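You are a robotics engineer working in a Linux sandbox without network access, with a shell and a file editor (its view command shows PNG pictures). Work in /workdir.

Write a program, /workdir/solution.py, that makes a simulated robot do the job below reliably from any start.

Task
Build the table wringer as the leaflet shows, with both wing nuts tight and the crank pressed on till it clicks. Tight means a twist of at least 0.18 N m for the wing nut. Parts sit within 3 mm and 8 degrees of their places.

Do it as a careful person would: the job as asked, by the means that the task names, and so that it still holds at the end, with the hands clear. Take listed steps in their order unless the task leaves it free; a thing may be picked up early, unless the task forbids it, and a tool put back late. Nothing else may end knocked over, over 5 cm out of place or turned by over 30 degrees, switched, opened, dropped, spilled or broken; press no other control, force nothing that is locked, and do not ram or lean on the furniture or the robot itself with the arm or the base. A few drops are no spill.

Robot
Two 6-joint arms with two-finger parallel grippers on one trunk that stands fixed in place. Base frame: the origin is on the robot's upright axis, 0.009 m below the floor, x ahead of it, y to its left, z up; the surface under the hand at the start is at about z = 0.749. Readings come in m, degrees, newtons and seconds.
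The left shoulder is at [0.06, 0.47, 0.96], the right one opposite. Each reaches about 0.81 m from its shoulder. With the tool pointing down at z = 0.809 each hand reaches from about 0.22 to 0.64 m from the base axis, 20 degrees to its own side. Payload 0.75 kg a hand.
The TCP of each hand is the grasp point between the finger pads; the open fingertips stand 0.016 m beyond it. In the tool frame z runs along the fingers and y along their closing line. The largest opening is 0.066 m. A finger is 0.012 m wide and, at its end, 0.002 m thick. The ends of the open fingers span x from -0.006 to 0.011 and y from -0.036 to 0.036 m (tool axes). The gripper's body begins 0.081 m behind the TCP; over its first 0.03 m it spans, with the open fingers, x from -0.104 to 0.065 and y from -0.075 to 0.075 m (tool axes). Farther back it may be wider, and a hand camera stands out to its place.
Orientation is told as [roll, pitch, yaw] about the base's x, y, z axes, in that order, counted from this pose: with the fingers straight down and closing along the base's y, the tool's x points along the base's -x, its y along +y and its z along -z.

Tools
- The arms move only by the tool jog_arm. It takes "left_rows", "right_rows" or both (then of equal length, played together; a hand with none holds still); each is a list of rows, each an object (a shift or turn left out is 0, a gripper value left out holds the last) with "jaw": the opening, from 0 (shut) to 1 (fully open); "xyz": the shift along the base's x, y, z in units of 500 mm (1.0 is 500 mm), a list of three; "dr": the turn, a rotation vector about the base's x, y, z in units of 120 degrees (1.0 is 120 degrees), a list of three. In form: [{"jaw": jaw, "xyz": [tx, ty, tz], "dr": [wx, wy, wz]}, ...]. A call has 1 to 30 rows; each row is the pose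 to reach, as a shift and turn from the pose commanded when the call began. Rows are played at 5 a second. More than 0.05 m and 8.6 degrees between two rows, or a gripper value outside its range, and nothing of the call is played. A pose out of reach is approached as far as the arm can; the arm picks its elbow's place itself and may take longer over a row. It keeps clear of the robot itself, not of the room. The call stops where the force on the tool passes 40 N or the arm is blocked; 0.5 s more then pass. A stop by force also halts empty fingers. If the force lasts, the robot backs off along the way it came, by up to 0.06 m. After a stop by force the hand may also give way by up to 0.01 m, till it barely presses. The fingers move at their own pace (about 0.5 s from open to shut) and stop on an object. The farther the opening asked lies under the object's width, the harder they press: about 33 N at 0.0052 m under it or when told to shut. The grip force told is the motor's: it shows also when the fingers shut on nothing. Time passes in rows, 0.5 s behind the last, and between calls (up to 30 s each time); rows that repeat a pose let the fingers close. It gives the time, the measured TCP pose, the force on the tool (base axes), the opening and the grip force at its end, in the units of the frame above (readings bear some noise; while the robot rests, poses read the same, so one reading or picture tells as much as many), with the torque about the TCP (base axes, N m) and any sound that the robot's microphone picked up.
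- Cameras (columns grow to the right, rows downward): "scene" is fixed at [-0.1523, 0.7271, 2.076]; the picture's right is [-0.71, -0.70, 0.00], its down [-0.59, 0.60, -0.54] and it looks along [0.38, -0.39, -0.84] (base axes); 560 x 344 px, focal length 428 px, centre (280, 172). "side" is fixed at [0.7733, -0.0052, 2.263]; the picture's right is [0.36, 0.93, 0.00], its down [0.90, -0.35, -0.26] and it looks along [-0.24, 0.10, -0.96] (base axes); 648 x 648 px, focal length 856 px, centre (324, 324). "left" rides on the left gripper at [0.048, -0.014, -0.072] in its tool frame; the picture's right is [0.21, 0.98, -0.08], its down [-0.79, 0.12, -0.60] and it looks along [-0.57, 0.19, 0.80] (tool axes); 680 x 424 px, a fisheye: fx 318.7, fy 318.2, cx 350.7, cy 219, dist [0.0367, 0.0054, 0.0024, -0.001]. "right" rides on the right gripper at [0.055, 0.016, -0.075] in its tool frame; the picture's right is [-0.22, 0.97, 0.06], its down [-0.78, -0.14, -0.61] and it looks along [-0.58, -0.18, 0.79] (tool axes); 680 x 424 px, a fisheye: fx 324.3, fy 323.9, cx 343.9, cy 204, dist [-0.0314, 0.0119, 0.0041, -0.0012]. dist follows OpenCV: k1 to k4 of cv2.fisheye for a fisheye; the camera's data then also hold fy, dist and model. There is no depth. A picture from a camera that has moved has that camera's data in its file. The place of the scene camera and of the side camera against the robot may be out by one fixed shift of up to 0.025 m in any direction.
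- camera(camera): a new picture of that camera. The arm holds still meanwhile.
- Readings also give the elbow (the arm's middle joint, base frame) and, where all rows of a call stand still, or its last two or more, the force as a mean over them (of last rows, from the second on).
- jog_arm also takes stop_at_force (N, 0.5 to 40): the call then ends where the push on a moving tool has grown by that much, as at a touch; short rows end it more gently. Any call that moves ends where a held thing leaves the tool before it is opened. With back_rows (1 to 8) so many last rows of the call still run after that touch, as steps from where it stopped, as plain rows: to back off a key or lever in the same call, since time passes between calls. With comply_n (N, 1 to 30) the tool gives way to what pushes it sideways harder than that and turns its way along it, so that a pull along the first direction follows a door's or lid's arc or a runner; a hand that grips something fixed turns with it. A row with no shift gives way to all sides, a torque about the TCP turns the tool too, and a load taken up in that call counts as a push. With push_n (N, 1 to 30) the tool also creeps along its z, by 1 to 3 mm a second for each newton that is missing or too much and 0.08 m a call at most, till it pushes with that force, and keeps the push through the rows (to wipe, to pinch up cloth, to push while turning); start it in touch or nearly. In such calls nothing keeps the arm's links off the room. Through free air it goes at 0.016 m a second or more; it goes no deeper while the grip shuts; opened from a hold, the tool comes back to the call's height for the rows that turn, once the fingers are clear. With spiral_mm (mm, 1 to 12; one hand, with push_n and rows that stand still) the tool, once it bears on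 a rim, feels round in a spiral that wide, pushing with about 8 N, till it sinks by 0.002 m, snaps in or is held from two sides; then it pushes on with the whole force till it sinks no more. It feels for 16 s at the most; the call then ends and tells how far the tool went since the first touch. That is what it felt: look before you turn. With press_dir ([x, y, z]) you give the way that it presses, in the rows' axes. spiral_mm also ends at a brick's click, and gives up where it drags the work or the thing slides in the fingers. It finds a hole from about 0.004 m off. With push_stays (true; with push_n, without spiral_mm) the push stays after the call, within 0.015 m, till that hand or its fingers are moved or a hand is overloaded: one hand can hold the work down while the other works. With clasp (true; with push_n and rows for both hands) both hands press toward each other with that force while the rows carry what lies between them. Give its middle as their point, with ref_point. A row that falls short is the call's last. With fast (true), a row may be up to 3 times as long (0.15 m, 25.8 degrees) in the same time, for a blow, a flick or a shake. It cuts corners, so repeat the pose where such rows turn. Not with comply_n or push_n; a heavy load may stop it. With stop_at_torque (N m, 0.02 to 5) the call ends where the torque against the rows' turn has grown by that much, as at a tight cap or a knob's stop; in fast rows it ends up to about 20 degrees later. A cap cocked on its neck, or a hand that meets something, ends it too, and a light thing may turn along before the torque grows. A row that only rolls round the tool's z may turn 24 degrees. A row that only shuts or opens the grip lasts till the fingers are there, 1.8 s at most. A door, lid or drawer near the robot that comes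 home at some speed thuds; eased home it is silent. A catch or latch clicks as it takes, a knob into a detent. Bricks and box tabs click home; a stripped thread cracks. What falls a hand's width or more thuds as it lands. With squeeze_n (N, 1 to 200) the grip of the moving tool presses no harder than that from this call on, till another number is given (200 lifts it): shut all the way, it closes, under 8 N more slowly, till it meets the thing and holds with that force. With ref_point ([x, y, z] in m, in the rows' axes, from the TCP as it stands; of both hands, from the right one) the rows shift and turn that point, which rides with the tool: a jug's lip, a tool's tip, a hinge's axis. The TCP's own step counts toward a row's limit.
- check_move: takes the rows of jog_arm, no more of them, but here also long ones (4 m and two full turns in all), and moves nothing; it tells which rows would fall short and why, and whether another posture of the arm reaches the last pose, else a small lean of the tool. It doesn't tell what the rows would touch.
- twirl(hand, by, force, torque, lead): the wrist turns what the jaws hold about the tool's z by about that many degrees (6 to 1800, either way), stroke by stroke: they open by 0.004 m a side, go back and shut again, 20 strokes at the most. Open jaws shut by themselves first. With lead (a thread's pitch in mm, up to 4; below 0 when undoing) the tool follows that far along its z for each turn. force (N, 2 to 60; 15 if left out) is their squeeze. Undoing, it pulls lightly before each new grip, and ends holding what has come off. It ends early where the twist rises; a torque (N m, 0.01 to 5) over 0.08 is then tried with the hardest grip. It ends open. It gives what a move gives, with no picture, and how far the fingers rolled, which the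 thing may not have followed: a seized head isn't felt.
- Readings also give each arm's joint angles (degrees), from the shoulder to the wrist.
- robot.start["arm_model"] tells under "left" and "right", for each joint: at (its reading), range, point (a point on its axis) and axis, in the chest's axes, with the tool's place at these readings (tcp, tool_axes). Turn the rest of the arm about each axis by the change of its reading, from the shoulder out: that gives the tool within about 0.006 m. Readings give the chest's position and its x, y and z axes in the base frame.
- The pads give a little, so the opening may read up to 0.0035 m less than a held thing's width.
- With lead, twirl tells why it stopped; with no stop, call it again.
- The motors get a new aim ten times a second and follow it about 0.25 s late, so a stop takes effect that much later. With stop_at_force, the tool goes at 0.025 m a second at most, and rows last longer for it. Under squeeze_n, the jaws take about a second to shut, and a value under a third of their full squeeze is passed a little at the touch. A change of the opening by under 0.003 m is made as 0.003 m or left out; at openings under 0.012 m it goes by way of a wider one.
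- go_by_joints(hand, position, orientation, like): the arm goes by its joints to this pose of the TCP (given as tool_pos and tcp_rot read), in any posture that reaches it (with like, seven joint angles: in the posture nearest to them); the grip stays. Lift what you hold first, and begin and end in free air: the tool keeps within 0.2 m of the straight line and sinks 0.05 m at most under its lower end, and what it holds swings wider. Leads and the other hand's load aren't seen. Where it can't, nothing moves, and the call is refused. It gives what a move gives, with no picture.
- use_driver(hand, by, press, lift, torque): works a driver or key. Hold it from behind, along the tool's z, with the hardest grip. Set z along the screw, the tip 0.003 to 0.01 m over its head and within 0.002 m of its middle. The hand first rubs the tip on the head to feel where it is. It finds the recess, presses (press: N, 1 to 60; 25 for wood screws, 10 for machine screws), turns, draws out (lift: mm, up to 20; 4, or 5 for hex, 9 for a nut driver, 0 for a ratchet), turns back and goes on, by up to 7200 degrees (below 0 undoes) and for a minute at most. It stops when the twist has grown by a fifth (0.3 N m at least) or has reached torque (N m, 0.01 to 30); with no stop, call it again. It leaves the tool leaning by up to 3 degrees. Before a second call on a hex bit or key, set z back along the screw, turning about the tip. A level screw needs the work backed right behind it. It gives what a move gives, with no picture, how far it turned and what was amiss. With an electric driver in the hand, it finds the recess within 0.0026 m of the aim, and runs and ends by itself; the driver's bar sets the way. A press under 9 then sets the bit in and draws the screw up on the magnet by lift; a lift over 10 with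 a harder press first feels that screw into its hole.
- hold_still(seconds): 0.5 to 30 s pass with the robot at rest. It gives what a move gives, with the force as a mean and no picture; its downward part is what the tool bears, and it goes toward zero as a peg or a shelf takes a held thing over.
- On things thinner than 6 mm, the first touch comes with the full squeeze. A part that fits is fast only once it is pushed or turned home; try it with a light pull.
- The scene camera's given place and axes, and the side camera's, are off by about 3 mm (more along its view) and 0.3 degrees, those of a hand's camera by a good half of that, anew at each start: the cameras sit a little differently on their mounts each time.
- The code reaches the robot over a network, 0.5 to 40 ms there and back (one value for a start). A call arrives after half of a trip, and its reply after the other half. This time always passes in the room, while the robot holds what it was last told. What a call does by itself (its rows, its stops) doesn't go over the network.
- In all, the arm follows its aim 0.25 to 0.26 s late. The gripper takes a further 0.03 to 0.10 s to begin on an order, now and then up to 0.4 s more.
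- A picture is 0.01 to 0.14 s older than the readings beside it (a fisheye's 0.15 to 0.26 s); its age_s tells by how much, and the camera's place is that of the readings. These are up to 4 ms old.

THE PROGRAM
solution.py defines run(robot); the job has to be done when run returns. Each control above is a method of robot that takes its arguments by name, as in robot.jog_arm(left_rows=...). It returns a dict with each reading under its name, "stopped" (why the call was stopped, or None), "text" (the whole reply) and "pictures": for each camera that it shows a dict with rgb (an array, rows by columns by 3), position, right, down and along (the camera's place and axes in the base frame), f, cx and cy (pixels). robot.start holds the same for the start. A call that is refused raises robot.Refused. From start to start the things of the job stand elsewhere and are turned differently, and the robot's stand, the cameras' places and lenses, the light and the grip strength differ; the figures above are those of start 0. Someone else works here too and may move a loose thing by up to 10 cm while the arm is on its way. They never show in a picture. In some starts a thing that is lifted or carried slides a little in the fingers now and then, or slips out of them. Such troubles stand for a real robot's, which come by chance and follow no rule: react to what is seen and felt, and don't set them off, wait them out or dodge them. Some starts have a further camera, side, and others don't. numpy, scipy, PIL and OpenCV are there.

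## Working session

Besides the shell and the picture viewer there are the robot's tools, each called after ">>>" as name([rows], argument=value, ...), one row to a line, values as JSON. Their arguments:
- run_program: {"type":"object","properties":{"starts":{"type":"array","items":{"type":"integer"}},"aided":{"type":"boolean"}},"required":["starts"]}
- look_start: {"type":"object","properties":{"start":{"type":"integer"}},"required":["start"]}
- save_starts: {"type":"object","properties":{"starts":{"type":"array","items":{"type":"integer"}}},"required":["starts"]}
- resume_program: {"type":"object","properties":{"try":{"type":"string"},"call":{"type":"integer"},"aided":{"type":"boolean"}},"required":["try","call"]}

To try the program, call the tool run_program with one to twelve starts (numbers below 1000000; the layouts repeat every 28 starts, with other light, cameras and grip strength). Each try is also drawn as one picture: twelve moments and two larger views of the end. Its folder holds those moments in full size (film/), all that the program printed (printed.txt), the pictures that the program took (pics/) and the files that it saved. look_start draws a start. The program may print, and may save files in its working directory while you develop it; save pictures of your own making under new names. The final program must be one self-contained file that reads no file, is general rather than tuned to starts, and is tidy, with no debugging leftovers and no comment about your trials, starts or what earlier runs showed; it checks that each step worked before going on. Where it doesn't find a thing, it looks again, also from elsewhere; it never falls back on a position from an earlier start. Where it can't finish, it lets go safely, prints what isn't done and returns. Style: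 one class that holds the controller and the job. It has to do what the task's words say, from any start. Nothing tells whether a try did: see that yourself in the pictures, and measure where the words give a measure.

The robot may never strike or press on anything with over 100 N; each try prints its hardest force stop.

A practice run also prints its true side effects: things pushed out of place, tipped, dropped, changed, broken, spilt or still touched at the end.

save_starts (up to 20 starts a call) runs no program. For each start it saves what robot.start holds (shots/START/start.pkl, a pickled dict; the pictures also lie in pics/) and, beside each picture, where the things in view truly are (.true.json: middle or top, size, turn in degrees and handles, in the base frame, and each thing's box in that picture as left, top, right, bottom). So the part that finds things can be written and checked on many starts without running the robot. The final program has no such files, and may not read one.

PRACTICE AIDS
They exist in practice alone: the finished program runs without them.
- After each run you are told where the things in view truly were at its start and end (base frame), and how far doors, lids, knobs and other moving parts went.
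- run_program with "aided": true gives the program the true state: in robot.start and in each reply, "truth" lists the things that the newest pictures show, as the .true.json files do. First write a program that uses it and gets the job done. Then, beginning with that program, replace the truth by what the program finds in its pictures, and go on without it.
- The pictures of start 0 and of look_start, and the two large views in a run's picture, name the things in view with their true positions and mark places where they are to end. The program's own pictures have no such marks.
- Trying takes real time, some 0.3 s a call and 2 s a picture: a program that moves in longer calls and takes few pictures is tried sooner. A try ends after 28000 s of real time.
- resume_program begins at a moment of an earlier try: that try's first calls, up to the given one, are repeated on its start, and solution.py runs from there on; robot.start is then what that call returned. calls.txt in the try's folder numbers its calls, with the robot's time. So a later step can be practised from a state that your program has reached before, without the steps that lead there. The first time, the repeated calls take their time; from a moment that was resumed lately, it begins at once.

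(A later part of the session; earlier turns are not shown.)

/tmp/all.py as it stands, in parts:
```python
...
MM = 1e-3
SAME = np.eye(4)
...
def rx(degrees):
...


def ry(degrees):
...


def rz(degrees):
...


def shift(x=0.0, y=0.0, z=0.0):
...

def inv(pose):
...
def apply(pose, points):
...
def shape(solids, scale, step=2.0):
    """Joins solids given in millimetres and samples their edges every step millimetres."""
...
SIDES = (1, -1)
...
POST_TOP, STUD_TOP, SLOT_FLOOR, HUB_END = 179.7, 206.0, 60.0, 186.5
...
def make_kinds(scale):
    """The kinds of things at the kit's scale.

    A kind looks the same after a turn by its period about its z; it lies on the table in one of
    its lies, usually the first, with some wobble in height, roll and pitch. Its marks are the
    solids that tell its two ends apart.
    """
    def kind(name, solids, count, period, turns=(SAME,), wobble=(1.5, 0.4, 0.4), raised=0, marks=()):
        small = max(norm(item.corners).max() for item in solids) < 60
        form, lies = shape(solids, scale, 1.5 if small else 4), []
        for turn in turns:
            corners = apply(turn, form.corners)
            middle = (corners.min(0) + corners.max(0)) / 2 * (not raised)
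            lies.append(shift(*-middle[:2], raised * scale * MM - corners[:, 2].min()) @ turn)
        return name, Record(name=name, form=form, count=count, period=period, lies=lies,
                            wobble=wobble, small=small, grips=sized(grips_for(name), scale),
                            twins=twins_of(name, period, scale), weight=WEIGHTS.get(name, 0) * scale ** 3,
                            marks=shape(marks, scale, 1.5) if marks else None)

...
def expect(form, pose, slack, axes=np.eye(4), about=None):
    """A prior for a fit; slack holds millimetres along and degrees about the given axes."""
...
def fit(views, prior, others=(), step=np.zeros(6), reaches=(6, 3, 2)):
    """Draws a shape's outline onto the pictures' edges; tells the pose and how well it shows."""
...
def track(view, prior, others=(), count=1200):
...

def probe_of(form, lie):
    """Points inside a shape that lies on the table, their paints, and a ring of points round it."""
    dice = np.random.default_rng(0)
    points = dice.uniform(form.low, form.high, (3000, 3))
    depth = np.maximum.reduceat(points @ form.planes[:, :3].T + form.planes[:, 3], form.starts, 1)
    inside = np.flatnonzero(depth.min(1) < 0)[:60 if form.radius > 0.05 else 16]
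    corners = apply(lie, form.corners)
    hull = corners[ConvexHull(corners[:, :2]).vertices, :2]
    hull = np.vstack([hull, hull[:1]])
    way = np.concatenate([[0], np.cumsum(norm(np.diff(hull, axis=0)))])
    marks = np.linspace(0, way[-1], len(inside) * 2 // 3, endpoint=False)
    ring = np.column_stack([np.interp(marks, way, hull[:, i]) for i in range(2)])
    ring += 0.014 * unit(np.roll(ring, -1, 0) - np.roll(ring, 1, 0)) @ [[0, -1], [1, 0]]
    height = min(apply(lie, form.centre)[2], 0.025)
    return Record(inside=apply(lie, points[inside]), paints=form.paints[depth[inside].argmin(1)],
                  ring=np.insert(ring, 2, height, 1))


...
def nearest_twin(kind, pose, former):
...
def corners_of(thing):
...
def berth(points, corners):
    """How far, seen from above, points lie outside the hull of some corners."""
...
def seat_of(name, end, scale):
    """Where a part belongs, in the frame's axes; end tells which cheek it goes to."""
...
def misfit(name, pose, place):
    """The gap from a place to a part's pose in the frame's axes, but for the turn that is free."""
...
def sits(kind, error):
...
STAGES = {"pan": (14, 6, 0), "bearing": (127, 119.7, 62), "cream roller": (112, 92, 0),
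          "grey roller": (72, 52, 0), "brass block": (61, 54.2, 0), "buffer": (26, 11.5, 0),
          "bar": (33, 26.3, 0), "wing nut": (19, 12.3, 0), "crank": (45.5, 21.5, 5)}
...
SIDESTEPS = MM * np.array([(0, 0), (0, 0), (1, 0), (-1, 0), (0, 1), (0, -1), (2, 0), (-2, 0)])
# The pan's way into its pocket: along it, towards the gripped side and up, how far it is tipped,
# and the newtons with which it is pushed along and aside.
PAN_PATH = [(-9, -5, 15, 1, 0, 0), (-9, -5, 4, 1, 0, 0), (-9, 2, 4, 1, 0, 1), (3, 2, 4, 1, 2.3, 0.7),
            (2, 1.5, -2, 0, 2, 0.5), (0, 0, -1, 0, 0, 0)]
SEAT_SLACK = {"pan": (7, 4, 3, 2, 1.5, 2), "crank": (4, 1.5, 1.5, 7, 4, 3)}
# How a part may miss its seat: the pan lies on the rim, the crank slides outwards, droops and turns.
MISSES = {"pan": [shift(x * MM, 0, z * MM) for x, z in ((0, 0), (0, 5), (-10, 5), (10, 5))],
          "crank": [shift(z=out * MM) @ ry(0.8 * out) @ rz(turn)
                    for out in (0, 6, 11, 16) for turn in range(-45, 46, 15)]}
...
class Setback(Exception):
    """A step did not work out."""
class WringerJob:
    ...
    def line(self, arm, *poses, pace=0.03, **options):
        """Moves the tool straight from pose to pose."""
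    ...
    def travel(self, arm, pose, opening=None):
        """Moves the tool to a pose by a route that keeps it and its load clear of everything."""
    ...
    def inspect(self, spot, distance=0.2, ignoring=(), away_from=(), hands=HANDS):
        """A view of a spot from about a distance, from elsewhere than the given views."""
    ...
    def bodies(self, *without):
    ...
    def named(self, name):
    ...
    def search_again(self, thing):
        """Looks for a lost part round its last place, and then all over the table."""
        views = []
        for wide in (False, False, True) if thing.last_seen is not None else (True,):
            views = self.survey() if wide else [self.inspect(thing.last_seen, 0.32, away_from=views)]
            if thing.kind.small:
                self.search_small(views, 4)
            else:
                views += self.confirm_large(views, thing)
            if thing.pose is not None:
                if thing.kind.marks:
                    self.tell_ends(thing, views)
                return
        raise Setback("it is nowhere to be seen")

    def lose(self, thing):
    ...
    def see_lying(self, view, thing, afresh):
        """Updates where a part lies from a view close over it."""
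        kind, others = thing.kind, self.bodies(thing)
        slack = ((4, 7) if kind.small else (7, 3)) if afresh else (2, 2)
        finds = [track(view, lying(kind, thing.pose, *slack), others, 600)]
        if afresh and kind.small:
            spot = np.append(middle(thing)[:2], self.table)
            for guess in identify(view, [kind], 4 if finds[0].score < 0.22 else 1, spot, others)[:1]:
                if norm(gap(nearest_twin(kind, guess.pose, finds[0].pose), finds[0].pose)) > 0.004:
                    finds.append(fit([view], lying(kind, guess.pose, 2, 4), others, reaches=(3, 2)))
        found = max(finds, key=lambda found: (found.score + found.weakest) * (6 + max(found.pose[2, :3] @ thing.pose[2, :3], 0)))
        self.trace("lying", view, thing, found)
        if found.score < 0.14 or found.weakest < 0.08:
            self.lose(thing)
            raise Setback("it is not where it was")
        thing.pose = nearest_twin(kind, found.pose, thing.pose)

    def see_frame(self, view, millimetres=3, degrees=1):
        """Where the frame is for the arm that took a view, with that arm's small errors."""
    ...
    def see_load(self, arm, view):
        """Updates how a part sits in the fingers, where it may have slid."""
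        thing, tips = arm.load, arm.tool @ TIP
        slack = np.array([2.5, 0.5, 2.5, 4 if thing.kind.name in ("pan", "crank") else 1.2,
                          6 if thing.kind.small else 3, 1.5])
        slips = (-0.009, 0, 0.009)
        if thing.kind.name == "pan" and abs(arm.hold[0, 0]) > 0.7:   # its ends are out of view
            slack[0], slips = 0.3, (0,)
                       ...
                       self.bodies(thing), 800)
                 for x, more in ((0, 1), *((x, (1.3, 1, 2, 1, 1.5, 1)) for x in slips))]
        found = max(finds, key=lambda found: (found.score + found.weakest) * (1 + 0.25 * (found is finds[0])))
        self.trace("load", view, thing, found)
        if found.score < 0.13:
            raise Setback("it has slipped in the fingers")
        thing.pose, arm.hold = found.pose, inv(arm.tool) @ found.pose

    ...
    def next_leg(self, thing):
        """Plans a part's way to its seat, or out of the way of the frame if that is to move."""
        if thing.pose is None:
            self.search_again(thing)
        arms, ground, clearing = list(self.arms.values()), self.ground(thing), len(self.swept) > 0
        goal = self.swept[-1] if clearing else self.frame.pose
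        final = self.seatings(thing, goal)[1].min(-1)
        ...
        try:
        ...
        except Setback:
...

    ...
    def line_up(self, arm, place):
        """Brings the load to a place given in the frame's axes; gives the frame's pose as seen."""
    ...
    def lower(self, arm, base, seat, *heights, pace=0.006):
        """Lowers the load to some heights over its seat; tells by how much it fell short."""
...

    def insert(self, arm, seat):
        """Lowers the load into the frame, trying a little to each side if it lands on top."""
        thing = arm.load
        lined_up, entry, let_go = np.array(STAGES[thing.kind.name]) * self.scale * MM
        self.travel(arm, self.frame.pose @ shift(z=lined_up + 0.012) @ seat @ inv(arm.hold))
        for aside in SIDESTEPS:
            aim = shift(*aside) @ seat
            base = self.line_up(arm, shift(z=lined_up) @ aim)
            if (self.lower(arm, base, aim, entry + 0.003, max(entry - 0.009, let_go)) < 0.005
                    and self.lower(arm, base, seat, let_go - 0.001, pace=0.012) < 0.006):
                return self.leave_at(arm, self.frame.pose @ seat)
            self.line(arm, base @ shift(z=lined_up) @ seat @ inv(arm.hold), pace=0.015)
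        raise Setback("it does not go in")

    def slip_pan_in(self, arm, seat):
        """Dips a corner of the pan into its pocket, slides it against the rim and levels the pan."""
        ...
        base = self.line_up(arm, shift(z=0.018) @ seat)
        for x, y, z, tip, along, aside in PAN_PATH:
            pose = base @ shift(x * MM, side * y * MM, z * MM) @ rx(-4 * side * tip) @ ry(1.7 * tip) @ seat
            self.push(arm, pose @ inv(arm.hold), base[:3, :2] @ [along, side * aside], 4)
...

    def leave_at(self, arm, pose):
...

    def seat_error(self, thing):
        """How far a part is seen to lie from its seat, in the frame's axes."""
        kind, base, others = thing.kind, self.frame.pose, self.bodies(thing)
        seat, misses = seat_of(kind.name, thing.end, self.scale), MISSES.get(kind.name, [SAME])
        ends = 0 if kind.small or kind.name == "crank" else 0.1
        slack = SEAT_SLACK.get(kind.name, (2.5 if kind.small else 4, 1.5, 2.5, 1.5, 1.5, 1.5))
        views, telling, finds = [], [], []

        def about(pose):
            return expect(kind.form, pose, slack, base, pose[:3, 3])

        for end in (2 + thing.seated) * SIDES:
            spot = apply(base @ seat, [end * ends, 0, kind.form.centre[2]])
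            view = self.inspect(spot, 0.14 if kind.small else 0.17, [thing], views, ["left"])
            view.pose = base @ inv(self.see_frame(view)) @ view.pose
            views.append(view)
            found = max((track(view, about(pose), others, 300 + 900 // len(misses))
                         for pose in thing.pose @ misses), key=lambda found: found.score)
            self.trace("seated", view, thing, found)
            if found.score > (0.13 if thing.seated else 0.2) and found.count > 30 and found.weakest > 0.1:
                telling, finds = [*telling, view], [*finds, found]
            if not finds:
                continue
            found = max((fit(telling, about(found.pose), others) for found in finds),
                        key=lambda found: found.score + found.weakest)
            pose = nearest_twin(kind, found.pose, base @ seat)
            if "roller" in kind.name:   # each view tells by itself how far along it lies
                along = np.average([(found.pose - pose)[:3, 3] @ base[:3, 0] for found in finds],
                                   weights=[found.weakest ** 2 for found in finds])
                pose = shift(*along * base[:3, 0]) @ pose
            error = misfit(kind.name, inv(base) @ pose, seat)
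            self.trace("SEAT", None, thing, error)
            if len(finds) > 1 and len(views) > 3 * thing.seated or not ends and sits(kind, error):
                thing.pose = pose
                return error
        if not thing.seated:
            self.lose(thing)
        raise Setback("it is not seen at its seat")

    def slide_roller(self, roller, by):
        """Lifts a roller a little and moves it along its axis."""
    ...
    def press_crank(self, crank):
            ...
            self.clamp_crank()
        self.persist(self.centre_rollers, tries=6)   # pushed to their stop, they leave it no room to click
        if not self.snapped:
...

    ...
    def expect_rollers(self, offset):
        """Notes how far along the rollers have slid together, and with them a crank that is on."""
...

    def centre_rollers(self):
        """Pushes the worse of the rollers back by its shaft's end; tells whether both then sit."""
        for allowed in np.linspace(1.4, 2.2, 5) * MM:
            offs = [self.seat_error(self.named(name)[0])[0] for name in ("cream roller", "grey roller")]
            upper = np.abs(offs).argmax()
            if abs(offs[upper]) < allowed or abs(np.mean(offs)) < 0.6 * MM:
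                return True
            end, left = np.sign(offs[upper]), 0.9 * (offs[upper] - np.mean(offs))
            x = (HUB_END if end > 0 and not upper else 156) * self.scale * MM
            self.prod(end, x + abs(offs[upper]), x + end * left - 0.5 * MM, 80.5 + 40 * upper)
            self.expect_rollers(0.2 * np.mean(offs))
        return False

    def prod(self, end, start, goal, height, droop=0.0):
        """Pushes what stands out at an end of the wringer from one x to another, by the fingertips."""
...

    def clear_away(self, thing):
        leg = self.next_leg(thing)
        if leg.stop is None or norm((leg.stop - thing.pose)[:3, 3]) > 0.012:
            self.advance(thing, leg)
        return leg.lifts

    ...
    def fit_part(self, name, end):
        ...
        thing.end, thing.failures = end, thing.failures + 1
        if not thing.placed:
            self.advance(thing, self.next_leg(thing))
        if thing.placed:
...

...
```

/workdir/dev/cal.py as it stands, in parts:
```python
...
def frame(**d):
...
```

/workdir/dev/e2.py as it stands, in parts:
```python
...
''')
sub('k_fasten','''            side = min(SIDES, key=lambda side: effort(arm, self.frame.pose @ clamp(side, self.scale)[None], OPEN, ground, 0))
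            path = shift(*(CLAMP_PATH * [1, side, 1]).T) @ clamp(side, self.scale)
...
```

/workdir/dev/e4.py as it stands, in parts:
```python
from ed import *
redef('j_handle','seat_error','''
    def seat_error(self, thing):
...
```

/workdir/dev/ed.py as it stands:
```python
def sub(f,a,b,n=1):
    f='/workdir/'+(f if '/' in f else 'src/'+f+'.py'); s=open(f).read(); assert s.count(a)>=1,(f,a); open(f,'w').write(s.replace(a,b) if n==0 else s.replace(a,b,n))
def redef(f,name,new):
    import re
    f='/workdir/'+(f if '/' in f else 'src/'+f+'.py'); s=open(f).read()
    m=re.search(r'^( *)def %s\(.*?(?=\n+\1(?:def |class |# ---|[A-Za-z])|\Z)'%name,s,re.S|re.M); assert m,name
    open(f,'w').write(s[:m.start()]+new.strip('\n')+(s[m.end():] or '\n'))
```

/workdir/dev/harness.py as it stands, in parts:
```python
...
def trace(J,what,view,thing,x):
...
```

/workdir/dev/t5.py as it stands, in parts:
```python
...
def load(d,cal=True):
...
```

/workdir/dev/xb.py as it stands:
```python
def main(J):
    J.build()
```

```bash
cd /workdir/dev; python - <<'E'
from ed import *
sub('c_parts','''                            marks=shape(marks, scale, 1.5) if marks else None)''','''                            marks=shape(marks, scale, 1.5) if marks else None,
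                            clarity=0.7 if name == "brass block" else 1)''')
sub('c_parts','''    solids that tell its two ends apart.''','''    solids that tell its two ends apart; its clarity is low if it may mirror the dark hand.''')
sub('h_look','''        if found.score < 0.14 or found.weakest < 0.08:
            self.lose(thing)
            raise''','''        if found.score < 0.14 * kind.clarity or found.weakest < (0.08 if afresh else 0.05) * kind.clarity:
            if afresh or kind.small:
                self.lose(thing)
            raise''')
sub('h_look','''        if found.score < 0.13:
            raise Setback("it has slipped in''','''        if found.score < 0.13 * thing.kind.clarity:
            raise Setback("it has slipped in''')
sub('h_look','''        """Looks for a lost part round its last place, and then all over the table."""
        views = []
''','''        """Looks for a lost part round its last place, and then all over the table."""
        views = []
        if (thing.last_seen is not None and berth(thing.last_seen, corners_of(self.frame)) < 0
                and not self.swept and thing.kind.name != "wing nut"):
            thing.pose = self.frame.pose @ seat_of(thing.kind.name, thing.end, self.scale)
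            with suppress(Setback):
                self.seat_error(thing)
                thing.placed = True
                return
            thing.pose = None
''')
sub('i_plan','''        if thing.pose is None:
            self.search_again(thing)
        arms, ground''','''        arms, ground''')
sub('l_job','''    def clear_away(self, thing):
''','''    def clear_away(self, thing):
        if thing.pose is None:
            self.search_again(thing)
''')
sub('l_job','''        if not thing.placed:
            self.advance''','''        if thing.pose is None:
            self.search_again(thing)
        if not thing.placed:
            self.advance''')
redef('j_handle','seat_error','''
    def seat_error(self, thing):
        """How far a part is seen to lie from its seat, in the frame's axes."""
        kind, base, others = thing.kind, self.frame.pose, self.bodies(thing)
        seat, misses = seat_of(kind.name, thing.end, self.scale), MISSES.get(kind.name, [SAME])
        ends = 0 if kind.small or kind.name == "crank" else 0.1
        slack = SEAT_SLACK.get(kind.name, (2.5 if kind.small else 4, 1.5, 2.5, 1.5, 1.5, 1.5))
        least = (0.13 if thing.seated or thing.failures > 1 else 0.2) * kind.clarity
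        views, telling, finds = [], [], []

        def about(pose):
            return expect(kind.form, pose, slack, base, pose[:3, 3])

        for end in 3 * SIDES:
            spot = apply(base @ seat, [end * ends, 0, kind.form.centre[2]])
            view = self.inspect(spot, 0.14 if kind.small else 0.17, [thing], views, ["left"])
            view.pose = base @ inv(self.see_frame(view)) @ view.pose
            views.append(view)
            found = max((track(view, about(pose), others, 300 + 900 // len(misses))
                         for pose in thing.pose @ misses), key=merit)
            self.trace("seated", view, thing, found)
            if found.score < least or found.count < 30 or found.weakest < 0.1 * kind.clarity:
                continue
            telling, finds = [*telling, view], [*finds, found]
            found = max((fit(telling, about(found.pose), others) for found in finds), key=merit)
            pose = nearest_twin(kind, found.pose, base @ seat)
            if "roller" in kind.name:   # each view tells by itself how far along it lies
                along = np.average([(found.pose - pose)[:3, 3] @ base[:3, 0] for found in finds],
                                   weights=[found.weakest ** 2 for found in finds])
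                pose = shift(*along * base[:3, 0]) @ pose
            error = misfit(kind.name, inv(base) @ pose, seat)
            self.trace("SEAT", None, thing, error)
            doubtful = thing.seated or not sits(kind, error)
            if len(finds) >= (2 if ends else 1) * (2 if doubtful else 1):
                break
        else:
            if len(finds) < 2:
                if not thing.seated:
                    self.lose(thing)
                raise Setback("it is not seen at its seat")
        thing.pose = pose
        return error
''')
sub('e_see','''def probe_of(form, lie):''','''def merit(found):
    return found.score + found.weakest


def probe_of(form, lie):''')
sub('h_look','key=lambda found: (found.score + found.weakest) * (6','key=lambda found: merit(found) * (6')
sub('h_look','key=lambda found: (found.score + found.weakest) * (1','key=lambda found: merit(found) * (1')
sub('g_move','''          "crank": [shift(z=out''','''          "cream roller": shift(MM * np.array([0, -6, 6])), "grey roller": shift(MM * np.array([0, -6, 6])),
          "crank": [shift(z=out''')
sub('g_move','''# How a part may miss its seat: the pan lies on the rim, the crank slides outwards, droops and turns.''','''# How parts may miss their seats: the pan lies on the rim, rollers slide, the crank droops and turns.''')
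sub('g_move','''# The pan's way into its pocket: along it, towards the gripped side and up, how far it is tipped,
# and the newtons with which it is pushed along and aside.
PAN_PATH = [(-9, -5, 15, 1, 0, 0), (-9, -5, 4, 1, 0, 0), (-9, 2, 4, 1, 0, 1), (3, 2, 4, 1, 2.3, 0.7),
            (2, 1.5, -2, 0, 2, 0.5), (0, 0, -1, 0, 0, 0)]''','''# The pan's way into its pocket: along it, towards the gripped side and up, how far it is tipped and
# turned, and the newtons with which it is pushed along and aside.
PAN_PATH = [(-9, -5, 15, 1, 0, 0, 0), (-9, -5, 4, 1, 0, 0, 0), (-9, 2, 4, 1, 0, 0, 1),
            (3, 2, 4, 1, 0, 2.3, 0.7), (2, 1.5, -2, 0, 0, 2, 0.5), (0, 1.5, -1, 0, 2, 0, 0.7),
            (0, 1.5, -1, 0, -2, 0, 0.7), (0, 0, -1, 0, 0, 0, 0)]''')
sub('j_handle','''        for x, y, z, tip, along, aside in PAN_PATH:
            pose = base @ shift(x * MM, side * y * MM, z * MM) @ rx(-4 * side * tip) @ ry(1.7 * tip) @ seat''','''        for x, y, z, tip, turn, along, aside in PAN_PATH:
            pose = base @ shift(x * MM, side * y * MM, z * MM) @ rz(turn) @ rx(-4 * side * tip) @ ry(1.7 * tip) @ seat''')
redef('j_handle','insert','''
    def insert(self, arm, seat):
        """Lowers the load into the frame, trying in ever wider rings if it lands on top."""
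        lined_up, entry, let_go = np.array(STAGES[arm.load.kind.name]) * self.scale * MM
        self.travel(arm, self.frame.pose @ shift(z=lined_up + 0.012) @ seat @ inv(arm.hold))
        for radius, count in ((0, 0), (1.4, 5), (2.6, 9), (3.8, 11)):
            base = self.line_up(arm, shift(z=lined_up) @ seat)
            ring = radius * MM * rz(np.linspace(90, 450, count, endpoint=False))[:, :2, 0]
            for aside in (0, 0), *ring:
                if (self.lower(arm, base, shift(*aside) @ seat, entry + 0.003, max(entry - 0.009, let_go)) < 0.005
                        and self.lower(arm, base, seat, let_go - 0.001, pace=0.012) < 0.006):
                    return self.leave_at(arm, self.frame.pose @ seat)
            self.line(arm, base @ shift(z=lined_up) @ seat @ inv(arm.hold), pace=0.015)
        raise Setback("it does not go in")
''')
redef('k_fasten','centre_rollers','''
    def centre_rollers(self):
        """Pushes the worse of the rollers back by its shaft's end; tells whether both then sit."""
        for allowed in np.linspace(1.4, 2.2, 5) * MM:
            offs = [self.seat_error(self.named(name)[0])[0] for name in ("cream roller", "grey roller")]
            upper = np.abs(offs).argmax()
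            if abs(offs[upper]) < (2.2 * MM if abs(np.mean(offs)) < 0.6 * MM else allowed):
                return True
            end, x = np.sign(offs[upper]), 156 if upper or offs[0] < 0 else HUB_END
            short = min(0.45 * np.ptp(offs), 1.5 * MM) - 0.5 * MM   # it draws the other one along
            self.prod(end, *x * self.scale * MM + np.array([abs(offs[upper]), short]), 80.5 + 40 * upper)
            self.expect_rollers(0.2 * np.mean(offs))
        return False
''')
E
python - <<'E'
from lib import *
print(rz(np.linspace(90,450,0,endpoint=False))[:,:2,0].shape, shift(MM*np.array([0,-6,6])).shape)
E
./mk dev/harness.py dev/xb.py
```

```text
(0, 2) (3, 4, 4)
```

>>> run_program(starts=[16,17,19,20,21,23,24], aided=true)

```text
start 16: the program ran to its end; ended at 1947 s after 1265 calls; force stops 2, the hardest at 49 N; side effects: none; picture: runs/064_start16/film.png
truly, at the start (base frame, m): green wringer frame middle [0.579, -0.034, 0.855], turned -99.0 degrees; white drip pan middle [0.471, 0.206, 0.756], turned 9.0 degrees; wooden bearing block middle [0.323, -0.422, 0.757], turned 145.0 degrees; wooden bearing block middle [0.255, -0.254, 0.757], turned -84.0 degrees; brass pressure block middle [0.449, -0.015, 0.771], turned -107.0 degrees; brass pressure block middle [0.299, -0.343, 0.771], turned -110.0 degrees; red rubber buffer middle [0.331, -0.287, 0.757], turned -130.0 degrees; red rubber buffer middle [0.494, -0.253, 0.757], turned 18.0 degrees; cream drive roller middle [0.371, -0.045, 0.774], turned -16.0 degrees; grey top roller middle [0.301, -0.011, 0.774], turned 164.0 degrees; green top bar middle [0.56, 0.37, 0.754], turned -11.0 degrees; wing nut middle [0.603, 0.445, 0.754], turned -100.0 degrees;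 wing nut middle [0.341, 0.321, 0.754], turned -65.0 degrees; green wringer crank middle [0.449, -0.362, 0.76], turned -2.0 degrees; wooden roller rest middle [0.339, -0.022, 0.762], turned -106.0 degrees
truly, at the end (base frame, m): green wringer frame middle [0.448, 0.405, 0.855], turned -85.0 degrees; white drip pan middle [0.449, 0.404, 0.765], turned -85.0 degrees; wooden bearing block middle [0.436, 0.546, 0.82], turned 95.0 degrees; wooden bearing block middle [0.459, 0.262, 0.82], turned 95.0 degrees; brass pressure block middle [0.436, 0.546, 0.901], turned -85.0 degrees; brass pressure block middle [0.459, 0.262, 0.901], turned -85.0 degrees; red rubber buffer middle [0.435, 0.545, 0.925], turned 48.0 degrees; red rubber buffer middle [0.458, 0.262, 0.925], turned 100.0 degrees; cream drive roller middle [0.449, 0.392, 0.833], turned -175.0 degrees; grey top roller middle [0.449, 0.404, 0.874], turned 5.0 degrees; green top bar middle [0.449, 0.404, 0.944], turned -85.0 degrees; wing nut middle [0.459, 0.548, 0.962], turned 76.0 degrees; wing nut middle [0.482, 0.265, 0.962], turned 136.0 degrees; green wringer crank middle [0.462, 0.192, 0.804], turned -175.0 degrees

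start 17: the program ran to its end; ended at 1382 s after 887 calls; force stops 0; side effects: none; picture: runs/064_start17/film.png
truly, at the start (base frame, m): green wringer frame middle [0.475, 0.173, 0.839], turned -79.0 degrees; white drip pan middle [0.485, 0.397, 0.75], turned 175.0 degrees; wooden bearing block middle [0.421, -0.072, 0.751], turned 50.0 degrees; wooden bearing block middle [0.255, -0.242, 0.751], turned -173.0 degrees; brass pressure block middle [0.588, -0.281, 0.764], turned 12.0 degrees; brass pressure block middle [0.616, 0.014, 0.764], turned 168.0 degrees; red rubber buffer middle [0.514, -0.067, 0.751], turned -93.0 degrees; red rubber buffer middle [0.347, 0.576, 0.751], turned 37.0 degrees; cream drive roller middle [0.329, 0.173, 0.766], turned -4.0 degrees; grey top roller middle [0.262, 0.19, 0.766], turned 176.0 degrees; green top bar middle [0.645, 0.64, 0.749], turned 63.0 degrees; wing nut middle [0.358, 0.412, 0.749], turned 34.0 degrees; wing nut middle [0.616, -0.075, 0.749], turned 136.0 degrees; green wringer crank middle [0.528, -0.15, 0.754], turned 39.0 degrees; wooden roller rest middle [0.297, 0.187, 0.755], turned -94.0 degrees
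truly, at the end (base frame, m): green wringer frame middle [0.5, 0.499, 0.839], turned -90.0 degrees; white drip pan middle [0.5, 0.498, 0.758], turned -90.0 degrees; wooden bearing block middle [0.499, 0.371, 0.808], turned 90.0 degrees; wooden bearing block middle [0.5, 0.626, 0.808], turned -90.0 degrees; brass pressure block middle [0.498, 0.371, 0.88], turned 90.0 degrees; brass pressure block middle [0.5, 0.626, 0.88], turned 90.0 degrees; red rubber buffer middle [0.499, 0.626, 0.902], turned -81.0 degrees; red rubber buffer middle [0.497, 0.371, 0.902], turned 66.0 degrees; cream drive roller middle [0.499, 0.487, 0.819], turned 0.0 degrees; grey top roller middle [0.5, 0.498, 0.857], turned 0.0 degrees; green top bar middle [0.498, 0.499, 0.919], turned -90.0 degrees; wing nut middle [0.519, 0.372, 0.935], turned 140.0 degrees; wing nut middle [0.521, 0.627, 0.935], turned 140.0 degrees; green wringer crank middle [0.498, 0.307, 0.793], turned 0.0 degrees

start 19: the program ran to its end; ended at 1444 s after 929 calls; force stops 0; side effects: none; picture: runs/064_start19/film.png
truly, at the start (base frame, m): green wringer frame middle [0.561, 0.129, 0.833], turned -44.0 degrees; white drip pan middle [0.416, 0.357, 0.741], turned -7.0 degrees; wooden bearing block middle [0.407, -0.429, 0.742], turned 152.0 degrees; wooden bearing block middle [0.337, 0.243, 0.742], turned -59.0 degrees; brass pressure block middle [0.396, 0.113, 0.754], turned 10.0 degrees; brass pressure block middle [0.571, -0.162, 0.754], turned 97.0 degrees; red rubber buffer middle [0.377, 0.265, 0.741], turned -21.0 degrees; red rubber buffer middle [0.287, -0.289, 0.741], turned -152.0 degrees; cream drive roller middle [0.263, 0.015, 0.757], turned 8.0 degrees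; grey top roller middle [0.335, 0.014, 0.757], turned 8.0 degrees; green top bar middle [0.384, 0.511, 0.739], turned 22.0 degrees; wing nut middle [0.426, -0.267, 0.739], turned -171.0 degrees; wing nut middle [0.519, -0.126, 0.739], turned -55.0 degrees; green wringer crank middle [0.578, -0.29, 0.744], turned -7.0 degrees; wooden roller rest middle [0.299, 0.021, 0.746], turned -82.0 degrees
truly, at the end (base frame, m): green wringer frame middle [0.406, 0.412, 0.833], turned -75.0 degrees; white drip pan middle [0.407, 0.411, 0.749], turned -75.0 degrees; wooden bearing block middle [0.37, 0.54, 0.801], turned -75.0 degrees; wooden bearing block middle [0.44, 0.284, 0.801], turned 105.0 degrees; brass pressure block middle [0.44, 0.284, 0.876], turned 105.0 degrees; brass pressure block middle [0.37, 0.54, 0.876], turned -75.0 degrees; red rubber buffer middle [0.439, 0.284, 0.898], turned 135.0 degrees; cream drive roller middle [0.409, 0.401, 0.812], turned 15.0 degrees; grey top roller middle [0.406, 0.412, 0.851], turned -165.0 degrees; green top bar middle [0.405, 0.413, 0.916], turned -75.0 degrees; wing nut middle [0.461, 0.289, 0.933], turned -141.0 degrees; wing nut middle [0.391, 0.545, 0.933], turned -97.0 degrees; green wringer crank middle [0.461, 0.221, 0.785], turned 15.0 degrees

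start 20: the program ran to its end; ended at 1644 s after 1059 calls; force stops 0; side effects: none; picture: runs/064_start20/film.png
truly, at the start (base frame, m): green wringer frame middle [0.625, 0.071, 0.834], turned -78.0 degrees; white drip pan middle [0.607, 0.304, 0.745], turned -162.0 degrees; wooden bearing block middle [0.528, 0.549, 0.746], turned -169.0 degrees; wooden bearing block middle [0.617, -0.125, 0.746], turned 109.0 degrees; brass pressure block middle [0.424, -0.209, 0.758], turned 139.0 degrees; brass pressure block middle [0.51, -0.143, 0.758], turned -35.0 degrees; red rubber buffer middle [0.447, 0.414, 0.746], turned -173.0 degrees; red rubber buffer middle [0.463, -0.323, 0.746], turned 8.0 degrees; cream drive roller middle [0.481, 0.07, 0.761], turned -7.0 degrees; grey top roller middle [0.403, 0.076, 0.761], turned 177.0 degrees; green top bar middle [0.753, 0.5, 0.743], turned -87.0 degrees; wing nut middle [0.534, -0.306, 0.744], turned -90.0 degrees; wing nut middle [0.577, -0.162, 0.744], turned 31.0 degrees; green wringer crank middle [0.614, -0.315, 0.749], turned 16.0 degrees; wooden roller rest middle [0.438, 0.075, 0.75], turned -93.0 degrees
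truly, at the end (base frame, m): green wringer frame middle [0.464, 0.471, 0.834], turned -78.0 degrees; white drip pan middle [0.466, 0.469, 0.753], turned 102.0 degrees; wooden bearing block middle [0.491, 0.347, 0.802], turned -78.0 degrees; wooden bearing block middle [0.437, 0.595, 0.802], turned -78.0 degrees; brass pressure block middle [0.438, 0.595, 0.874], turned -78.0 degrees; brass pressure block middle [0.491, 0.347, 0.874], turned 102.0 degrees; red rubber buffer middle [0.492, 0.348, 0.895], turned 161.0 degrees; red rubber buffer middle [0.439, 0.595, 0.895], turned -150.0 degrees; cream drive roller middle [0.466, 0.46, 0.813], turned -168.0 degrees; grey top roller middle [0.463, 0.472, 0.851], turned 12.0 degrees; green top bar middle [0.463, 0.471, 0.912], turned -78.0 degrees; wing nut middle [0.457, 0.599, 0.929], turned -138.0 degrees; wing nut middle [0.51, 0.351, 0.929], turned -170.0 degrees; green wringer crank middle [0.507, 0.286, 0.788], turned 12.0 degrees

start 21: the program ran to its end; ended at 1441 s after 904 calls; force stops 0; side effects: none; picture: runs/064_start21/film.png
truly, at the start (base frame, m): green wringer frame middle [0.584, 0.149, 0.842], turned 174.0 degrees; white drip pan middle [0.458, 0.328, 0.749], turned -5.0 degrees; wooden bearing block middle [0.295, -0.392, 0.75], turned -7.0 degrees; wooden bearing block middle [0.246, 0.3, 0.75], turned 169.0 degrees; brass pressure block middle [0.524, -0.043, 0.763], turned -13.0 degrees; brass pressure block middle [0.442, -0.167, 0.763], turned 120.0 degrees; red rubber buffer middle [0.285, 0.369, 0.75], turned 129.0 degrees; red rubber buffer middle [0.267, -0.153, 0.75], turned 155.0 degrees; cream drive roller middle [0.287, 0.11, 0.766], turned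 175.0 degrees; grey top roller middle [0.357, 0.093, 0.766], turned -5.0 degrees; green top bar middle [0.416, 0.565, 0.747], turned -31.0 degrees; wing nut middle [0.363, -0.154, 0.748], turned 0.0 degrees; wing nut middle [0.272, -0.326, 0.748], turned 3.0 degrees; green wringer crank middle [0.464, -0.275, 0.753], turned 7.0 degrees; wooden roller rest middle [0.322, 0.107, 0.754], turned -95.0 degrees
truly, at the end (base frame, m): green wringer frame middle [0.46, 0.407, 0.842], turned 138.0 degrees; white drip pan middle [0.46, 0.407, 0.757], turned -42.0 degrees; wooden bearing block middle [0.36, 0.496, 0.809], turned -42.0 degrees; wooden bearing block middle [0.558, 0.319, 0.809], turned -42.0 degrees; brass pressure block middle [0.36, 0.495, 0.884], turned 138.0 degrees; brass pressure block middle [0.558, 0.319, 0.884], turned -42.0 degrees; red rubber buffer middle [0.36, 0.495, 0.906], turned -162.0 degrees; red rubber buffer middle [0.557, 0.319, 0.906], turned 107.0 degrees; cream drive roller middle [0.451, 0.416, 0.821], turned -132.0 degrees; grey top roller middle [0.458, 0.408, 0.86], turned -132.0 degrees; green top bar middle [0.46, 0.409, 0.924], turned 138.0 degrees; wing nut middle [0.347, 0.48, 0.941], turned -164.0 degrees; wing nut middle [0.544, 0.303, 0.941], turned -112.0 degrees; green wringer crank middle [0.313, 0.542, 0.794], turned 48.0 degrees

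start 23: the program ran to its end; ended at 1870 s after 1203 calls; force stops 0; side effects: none; picture: runs/064_start23/film.png
truly, at the start (base frame, m): green wringer frame middle [0.594, 0.214, 0.844], turned -176.0 degrees; white drip pan middle [0.529, 0.409, 0.747], turned -10.0 degrees; wooden bearing block middle [0.463, 0.677, 0.748], turned 145.0 degrees; wooden bearing block middle [0.316, -0.17, 0.748], turned -72.0 degrees; brass pressure block middle [0.414, -0.212, 0.761], turned -39.0 degrees; brass pressure block middle [0.441, -0.01, 0.761], turned 120.0 degrees; red rubber buffer middle [0.308, -0.25, 0.747], turned -158.0 degrees; red rubber buffer middle [0.525, -0.055, 0.747], turned -126.0 degrees; cream drive roller middle [0.375, 0.14, 0.764], turned -3.0 degrees; grey top roller middle [0.301, 0.156, 0.764], turned 177.0 degrees; green top bar middle [0.459, 0.552, 0.744], turned 0.0 degrees; wing nut middle [0.373, -0.396, 0.745], turned 79.0 degrees; wing nut middle [0.251, 0.137, 0.745], turned -179.0 degrees; green wringer crank middle [0.544, -0.16, 0.751], turned -19.0 degrees; wooden roller rest middle [0.34, 0.154, 0.752], turned -93.0 degrees; wringer leaflet middle [0.722, -0.153, 0.86], turned -86.0 degrees
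truly, at the end (base frame, m): green wringer frame middle [0.463, 0.445, 0.844], turned 142.0 degrees; white drip pan middle [0.465, 0.446, 0.755], turned -38.0 degrees; wooden bearing block middle [0.352, 0.533, 0.81], turned -38.0 degrees; wooden bearing block middle [0.572, 0.359, 0.81], turned 142.0 degrees; brass pressure block middle [0.572, 0.359, 0.889], turned 142.0 degrees; brass pressure block middle [0.352, 0.532, 0.889], turned 142.0 degrees; red rubber buffer middle [0.573, 0.36, 0.913], turned -128.0 degrees; red rubber buffer middle [0.352, 0.533, 0.913], turned 82.0 degrees; cream drive roller middle [0.455, 0.452, 0.822], turned -128.0 degrees; grey top roller middle [0.462, 0.444, 0.863], turned -128.0 degrees; green top bar middle [0.461, 0.445, 0.931], turned 142.0 degrees; wing nut middle [0.339, 0.515, 0.949], turned -44.0 degrees; wing nut middle [0.559, 0.341, 0.949], turned 88.0 degrees; green wringer crank middle [0.3, 0.574, 0.793], turned -128.0 degrees

start 24: the program ran to its end; ended at 1198 s after 805 calls; force stops 63, the hardest at 62 N; side effects: none; picture: runs/064_start24/film.png
truly, at the start (base frame, m): green wringer frame middle [0.476, -0.09, 0.854], turned -113.0 degrees; white drip pan middle [0.563, 0.182, 0.753], turned -3.0 degrees; wooden bearing block middle [0.399, -0.408, 0.754], turned 43.0 degrees; wooden bearing block middle [0.296, -0.497, 0.754], turned 108.0 degrees; brass pressure block middle [0.312, -0.265, 0.768], turned 50.0 degrees; brass pressure block middle [0.541, -0.294, 0.768], turned -20.0 degrees; red rubber buffer middle [0.264, 0.325, 0.754], turned 34.0 degrees; red rubber buffer middle [0.338, 0.264, 0.754], turned -83.0 degrees; cream drive roller middle [0.326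, -0.009, 0.771], turned -7.0 degrees; grey top roller middle [0.251, 0.014, 0.771], turned 173.0 degrees; green top bar middle [0.596, 0.483, 0.751], turned 24.0 degrees; wing nut middle [0.398, -0.327, 0.751], turned 119.0 degrees; wing nut middle [0.268, -0.339, 0.751], turned -53.0 degrees; green wringer crank middle [0.506, -0.37, 0.757], turned 1.0 degrees; wooden roller rest middle [0.29, 0.009, 0.758], turned -97.0 degrees; wringer leaflet middle [0.746, -0.296, 0.885], turned -87.0 degrees
truly, at the end (base frame, m): green wringer frame middle [0.594, 0.312, 0.793], turned -108.0 degrees; white drip pan middle [0.589, 0.342, 0.753], turned -108.0 degrees; wooden bearing block middle [0.537, 0.179, 0.795], turned 75.0 degrees; wooden bearing block middle [0.682, 0.436, 0.782], turned 71.0 degrees; brass pressure block middle [0.312, -0.265, 0.768], turned 50.0 degrees; brass pressure block middle [0.541, -0.294, 0.768], turned -20.0 degrees; red rubber buffer middle [0.264, 0.325, 0.754], turned 34.0 degrees; red rubber buffer middle [0.415, 0.031, 0.754], turned 51.0 degrees; cream drive roller middle [0.709, 0.313, 0.768], turned -49.0 degrees; grey top roller middle [0.25, 0.016, 0.771], turned 172.0 degrees; green top bar middle [0.46, 0.622, 0.751], turned -16.0 degrees; wing nut middle [0.398, -0.327, 0.751], turned 119.0 degrees; wing nut middle [0.268, -0.339, 0.751], turned -53.0 degrees; green wringer crank middle [0.506, -0.37, 0.757], turned 1.0 degrees
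```

```bash
cd /workdir/dev; ./sb 064 | cut -c1-1100; python fin.py 064 | grep -v start24
```

```text
== 064_start16
; 59 <plac>; 172 no grip is within reach [clear_away>next_leg>relay](+7); 439 <bear-1>; 464 it is not held as it should be [fit_part>advance>check_load]; 495 <crea1>; 518 it is not where it was [advance>grasp>see_lying](+4); 554 STOP the arm was blocked; the ; 554 the arm was stopped on its way [advance>put_down>travel]; 573 STOP the arm was blocked; the ; 573 the arm was stopped on its way [advance>put_down>travel]; 591 STOP the force on the tool pas; 591 the arm was stopped on its way [advance>put_down>travel]; 1105 <cran1>; 1205 STOP the force on the tool pas; 1205 snap; The wringer is built.; 1265 <end>
== 064_start17
; 748 <cran1>; 828 snap; The wringer is built.; 887 <end>
== 064_start19
; 332 <bras-1>; 340 STOP the held thing left the t; 340 it has slipped out of the fingers [withdraw>follow>follow]; 750 <cran1>; 835 snap; The wringer is built.; 929 <end>
== 064_start20
; 56 <plac>; 98 it is not where it was [advance>grasp>see_lying](+1); 887 <cran1>; 970 snap; The wringer is built.; 1059 <end>
== 064_start21
; 413 <bar1>; 420 STOP the held thing left the t; 420 it has slipped out of the fingers [withdraw>follow>follow]; 455 <wing1>; 526 thud; 529 it is not on its stud [persist>fit_part>tighten]; 765 <cran1>; 849 snap; The wringer is built.; 904 <end>
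== 064_start23
; 686 <wing1>; 783 STOP the held thing left the t; 783 it has slipped out of the fingers [line>follow>follow]; 856 <wing-1>; 899 it is nowhere to be seen [persist>fit_part>search_again]; 1064 <cran1>; 1148 snap; The wringer is built.; 1203 <end>
== 064_start24
; 56 <plac>; 79 STOP the held thing left the t; 79 it has slipped out of the fingers [withdraw>follow>follow]; 144 STOP the held thing left the t; 144 it has slipped out of the fingers [push>follow>follow]; 239 STOP the held thing left the t; 242 it has slipped out of the fingers [push>follow>follow]; 317 STOP the held thing left the t; 320 it has slipped out of the fingers [push>follow>follow]; 450 <crea1>; 457 STOP the held thing left the t; 457 it has slipped out of the fingers [withdraw>follow>follow]; 489 it has slipped in the fingers [line_up>check_load>see_load]; 494 STOP the force on the tool pas(+6); 566 it does not go in [fit_part>advance>insert]; 600 STOP the force on the tool pas(+2); 635 it does not go in [fit_part>advance>insert]; 641 STOP the force on the tool pas(+1); 652 thud; 654 STOP the arm was blocked (hand; 654 the arm was stopped on its way [tell_ends>inspect>travel]; 660 STOP the force on the tool pas(+1); 663 the fingers ran into something [fit_part>advance>grasp]; 666 STOP the force on the tool pas; 666 the arm was stopped on its way [advance>grasp>travel]; 
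064_start16 pan 1.8 bea 1.7 bea 1.0 cre 1.4 gre 1.4 bra 2.7[ 1.5 -0.6 -2.2] bra 2.3 buf 2.1 buf 2.2 bar 1.6 win 0.3 win 0.3 cra 0.5
064_start17 pan 1.3 bea 0.7 bea 0.8 cre 1.5 gre 1.5 bra 2.8[ 0.4 -1.5 -2.4] bra 2.5[ 0.6 -0.5 -2.4] buf 2.6[ 0.4 -2.5 -0.4] buf 1.7 bar 2.1 win 1.1 win 0.6 cra 0.6
064_start19 pan 1.9 bea 1.0 bea 1.0 cre 0.9 gre 0.4 bra 2.3[-0.4 -1.  -2.1] bra 2.3[-0.1 -1.  -2.1] buf 2.3 buf 2.2 bar 1.4 win 0.7 win 0.8 cra 0.5
064_start20 pan 3.0[2.4 1.5 1. ] bea 0.7 bea 0.7 cre 0.6 gre 1.7 bra 2.4[ 0.2  0.  -2.4] bra 2.6[ 0.   1.  -2.4] buf 1.9 buf 2.4[ 0.2  2.  -1.3] bar 1.0 win 0.8 win 0.3 cra 0.2
064_start21 pan 0.3 bea 1.6 bea 1.0 cre 1.6 gre 2.4[2.2 0.6 0.8] bra 2.9[ 0.8  1.  -2.6] bra 2.7[ 0.7  0.3 -2.6] buf 2.0 buf 2.2 bar 2.0 win 0.8 win 0.9 cra 1.0
064_start23 pan 2.6[-0.9 -2.   1.4] bea 1.5 bea 1.4 cre 2.4[-1.8 -0.5  1.4] gre 1.6 bra 2.5[ 0.8  0.6 -2.2] bra 2.6[ 1.4 -0.2 -2.2] buf 1.4 buf 2.0 bar 2.0 win 0.7 win 0.7 cra 2.5[-2.5  0.   0. ]
```

```bash
cd /workdir/dev; ./lo 064_start24 450 500 | cut -c1-150;  ./lo 064_start24 566 602 "lying|load|frame frame" | cut -c1-150; ./lo 064_start24 635 656 | cut -c1-150; ./tl 064_start24 486 489 493 599 2>/dev/null || ls ../runs/064_start24 | grep -E "v04[789]|v059|v06[345]" | tr '\n' ' '
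```

```text
 0 0 == checkpoint find cpu 0
 450 652 frame frame s35 w36 n291 [1.9 0.4 0.2 0 0.1 0.6] 
 450 652 seated beari s48 w44 n58 [-0.5 0.5 -0.1 0.3 -0.2 -0.8] 
 450 652 SEAT beari [-0.5 -0.8 0.3 0.2 0.7 -1 ] [-0.8 -0.6 0.5] tilt 0 yaw 81.0 z [0.808, 0.829]
 450 652 == checkpoint crea1 cpu 100
 450 652 LEG cream left cost 3.7 at [331 -10.5 768.8] tilt 20 seat
 452 657 lying cream s43 w32 n116 [-2 -7.4 2.2 -0.3 0 0.7] 
 454 659 lying cream s38 w33 n112 [-0.1 -0.1 0.7 -0.1 0 0 ] 
 455 661 grasp cream [-0.6 0.4 0.3 -0.1 0.1 0.1] 
 457 664 STOP jog_arm stopped in row 4 (left hand): the held thing left the tool; the commanded pose is now the measured one
 457 664 SETBACK it has slipped out of the fingers [withdraw>follow>follow]
 473 681 LEG cream left cost 0.3 at [339 44.1 766.6] tilt 15 seat
 475 685 lying cream s39 w13 n112 [-0.5 -1.8 2.6 -0.7 0.1 -0.2] 
 477 686 lying cream s40 w15 n106 [0.1 -0.2 1.5 0 0 -0.1] 
 478 688 grasp cream [0.6 0.2 0.9 -0.4 -0.1 0.2] 
 481 691 load cream s43 w29 n71 [-1 0.1 -2 0.1 9.2 0.2] dw -0.5
 483 696 load cream s41 w28 n55 [0 -0.1 0 0.2 6.4 0.9] dw -0.4
 483 696 frame frame s25 w22 n110 [0.5 -0.5 0.5 0 0 0 ] 
 483 696 lineup cream [-29.5 0.8 12.2 0 8.1 -0.7] 
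 486 699 load cream s39 w28 n62 [-0.1 0 0.1 0.4 0.2 1 ] dw -0.4
 486 699 frame frame s31 w28 n97 [0.5 0.1 0.9 0 -0.1 0.2] 
 486 699 lineup cream [-29.9 -0.4 -4.7 0 2.2 -0.1] 
 489 702 load cream s6 w6 n71 [1 0.1 1.9 0.3 -2.4 0.6] dw -0.4
 489 702 SETBACK it has slipped in the fingers [line_up>check_load>see_load]
 494 712 STOP jog_arm stopped in row 6 (left hand): the force on the tool passed its limit at 44 N (the readings are from after the stop); the command
 494 712 down cream [-10 75.6 -0.3 5 0.8 3.8] 
 496 715 LEG cream left cost 0.1 at [306.9 390.8 766.6] tilt 14 seat
 499 718 lying cream s34 w10 n114 [5 2 -1.8 0.5 0.1 3.8] 
Stopped at cream roller: the fingers ran into something Not done: cream roller, grey roller, brass block, brass block, buffer, buffer, bar, wing nut, 
 0 0 == checkpoint find cpu 0
 566 822 SETBACK it does not go in [fit_part>advance>insert]
 573 832 down cream [2.4 -0.3 0.2 -0.3 -0.5 -0.3] 
 575 835 LEG cream left cost 0.1 at [306.9 390.8 766.6] tilt 14 seat
 580 840 grasp cream [-0.4 -1 0.1 0.1 0.3 0.1] 
 585 846 lineup cream [1.2 -3.9 8 0 -0.2 0.3] 
 587 848 lineup cream [1 -0.4 1 0 1.1 0.5] 
 588 850 lower 89 cream [0.7 2.1 12.2 1 -0.3 0.9] 
 590 852 lineup cream [0.6 -0.2 -4.8 0 5.1 0.4] 
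 593 854 lineup cream [-1.5 0.7 0.8 0 1.3 0.8] 
 595 856 lineup cream [-1.3 0.9 0 0 1.4 0.8] 
 596 859 lower 89 cream [-1.1 1.9 12.4 1 -0.2 0.7] 
 597 861 lower 89 cream [-1.5 -0.1 10.8 0.8 -0.2 0.3] 
 598 863 lower 89 cream [-0.6 0.6 10.4 0.6 -0.1 0.2] 
 599 865 lower 89 cream [-1.2 1.1 3.7 0.8 -0.1 -0.1] 
 600 866 STOP jog_arm stopped in row 5 (left hand): the force on the tool passed its limit at 47 N (the readings are from after the stop); the command
 600 866 lower -1 cream [-3.9 -0.2 76.4 1.8 -0.5 -0.7] 
 601 869 lower 89 cream [-1.1 -0.2 -1.6 -0.4 0.3 -0.1] 
 602 871 STOP jog_arm stopped in row 8 (left hand): the force on the tool passed its limit at 52 N (the readings are from after the stop); the command
 602 871 lower -1 cream [-1.7 1.6 47.6 1.5 0.1 -0.7] 
Stopped at cream roller: the fingers ran into something Not done: cream roller, grey roller, brass block, brass block, buffer, buffer, bar, wing nut, 
 0 0 == checkpoint find cpu 0
 635 933 SETBACK it does not go in [fit_part>advance>insert]
 641 941 STOP jog_arm stopped in row 9 (left hand): the force on the tool passed its limit at 59 N (the readings are from after the stop); the command
 644 945 STOP jog_arm stopped in row 6 (left hand): the force on the tool passed its limit at 44 N (the readings are from after the stop); the command
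 652 955 TEXT heard: thud
 654 958 STOP jog_arm stopped in row 7 (left hand): the arm was blocked (hand on something outside); the commanded pose is now the measured one
 654 958 SETBACK the arm was stopped on its way [tell_ends>inspect>travel]
 656 960 LEG cream left cost 15.2 at [608.3 346.2 771.6] tilt 31 seat
Stopped at cream roller: the fingers ran into something Not done: cream roller, grey roller, brass block, brass block, buffer, buffer, bar, wing nut, 
v0475.jpg v0477.jpg v0481.jpg v0483.jpg v0486.jpg v0489.jpg v0499.jpg v0590.jpg v0593.jpg v0595.jpg v0659.jpg 
```

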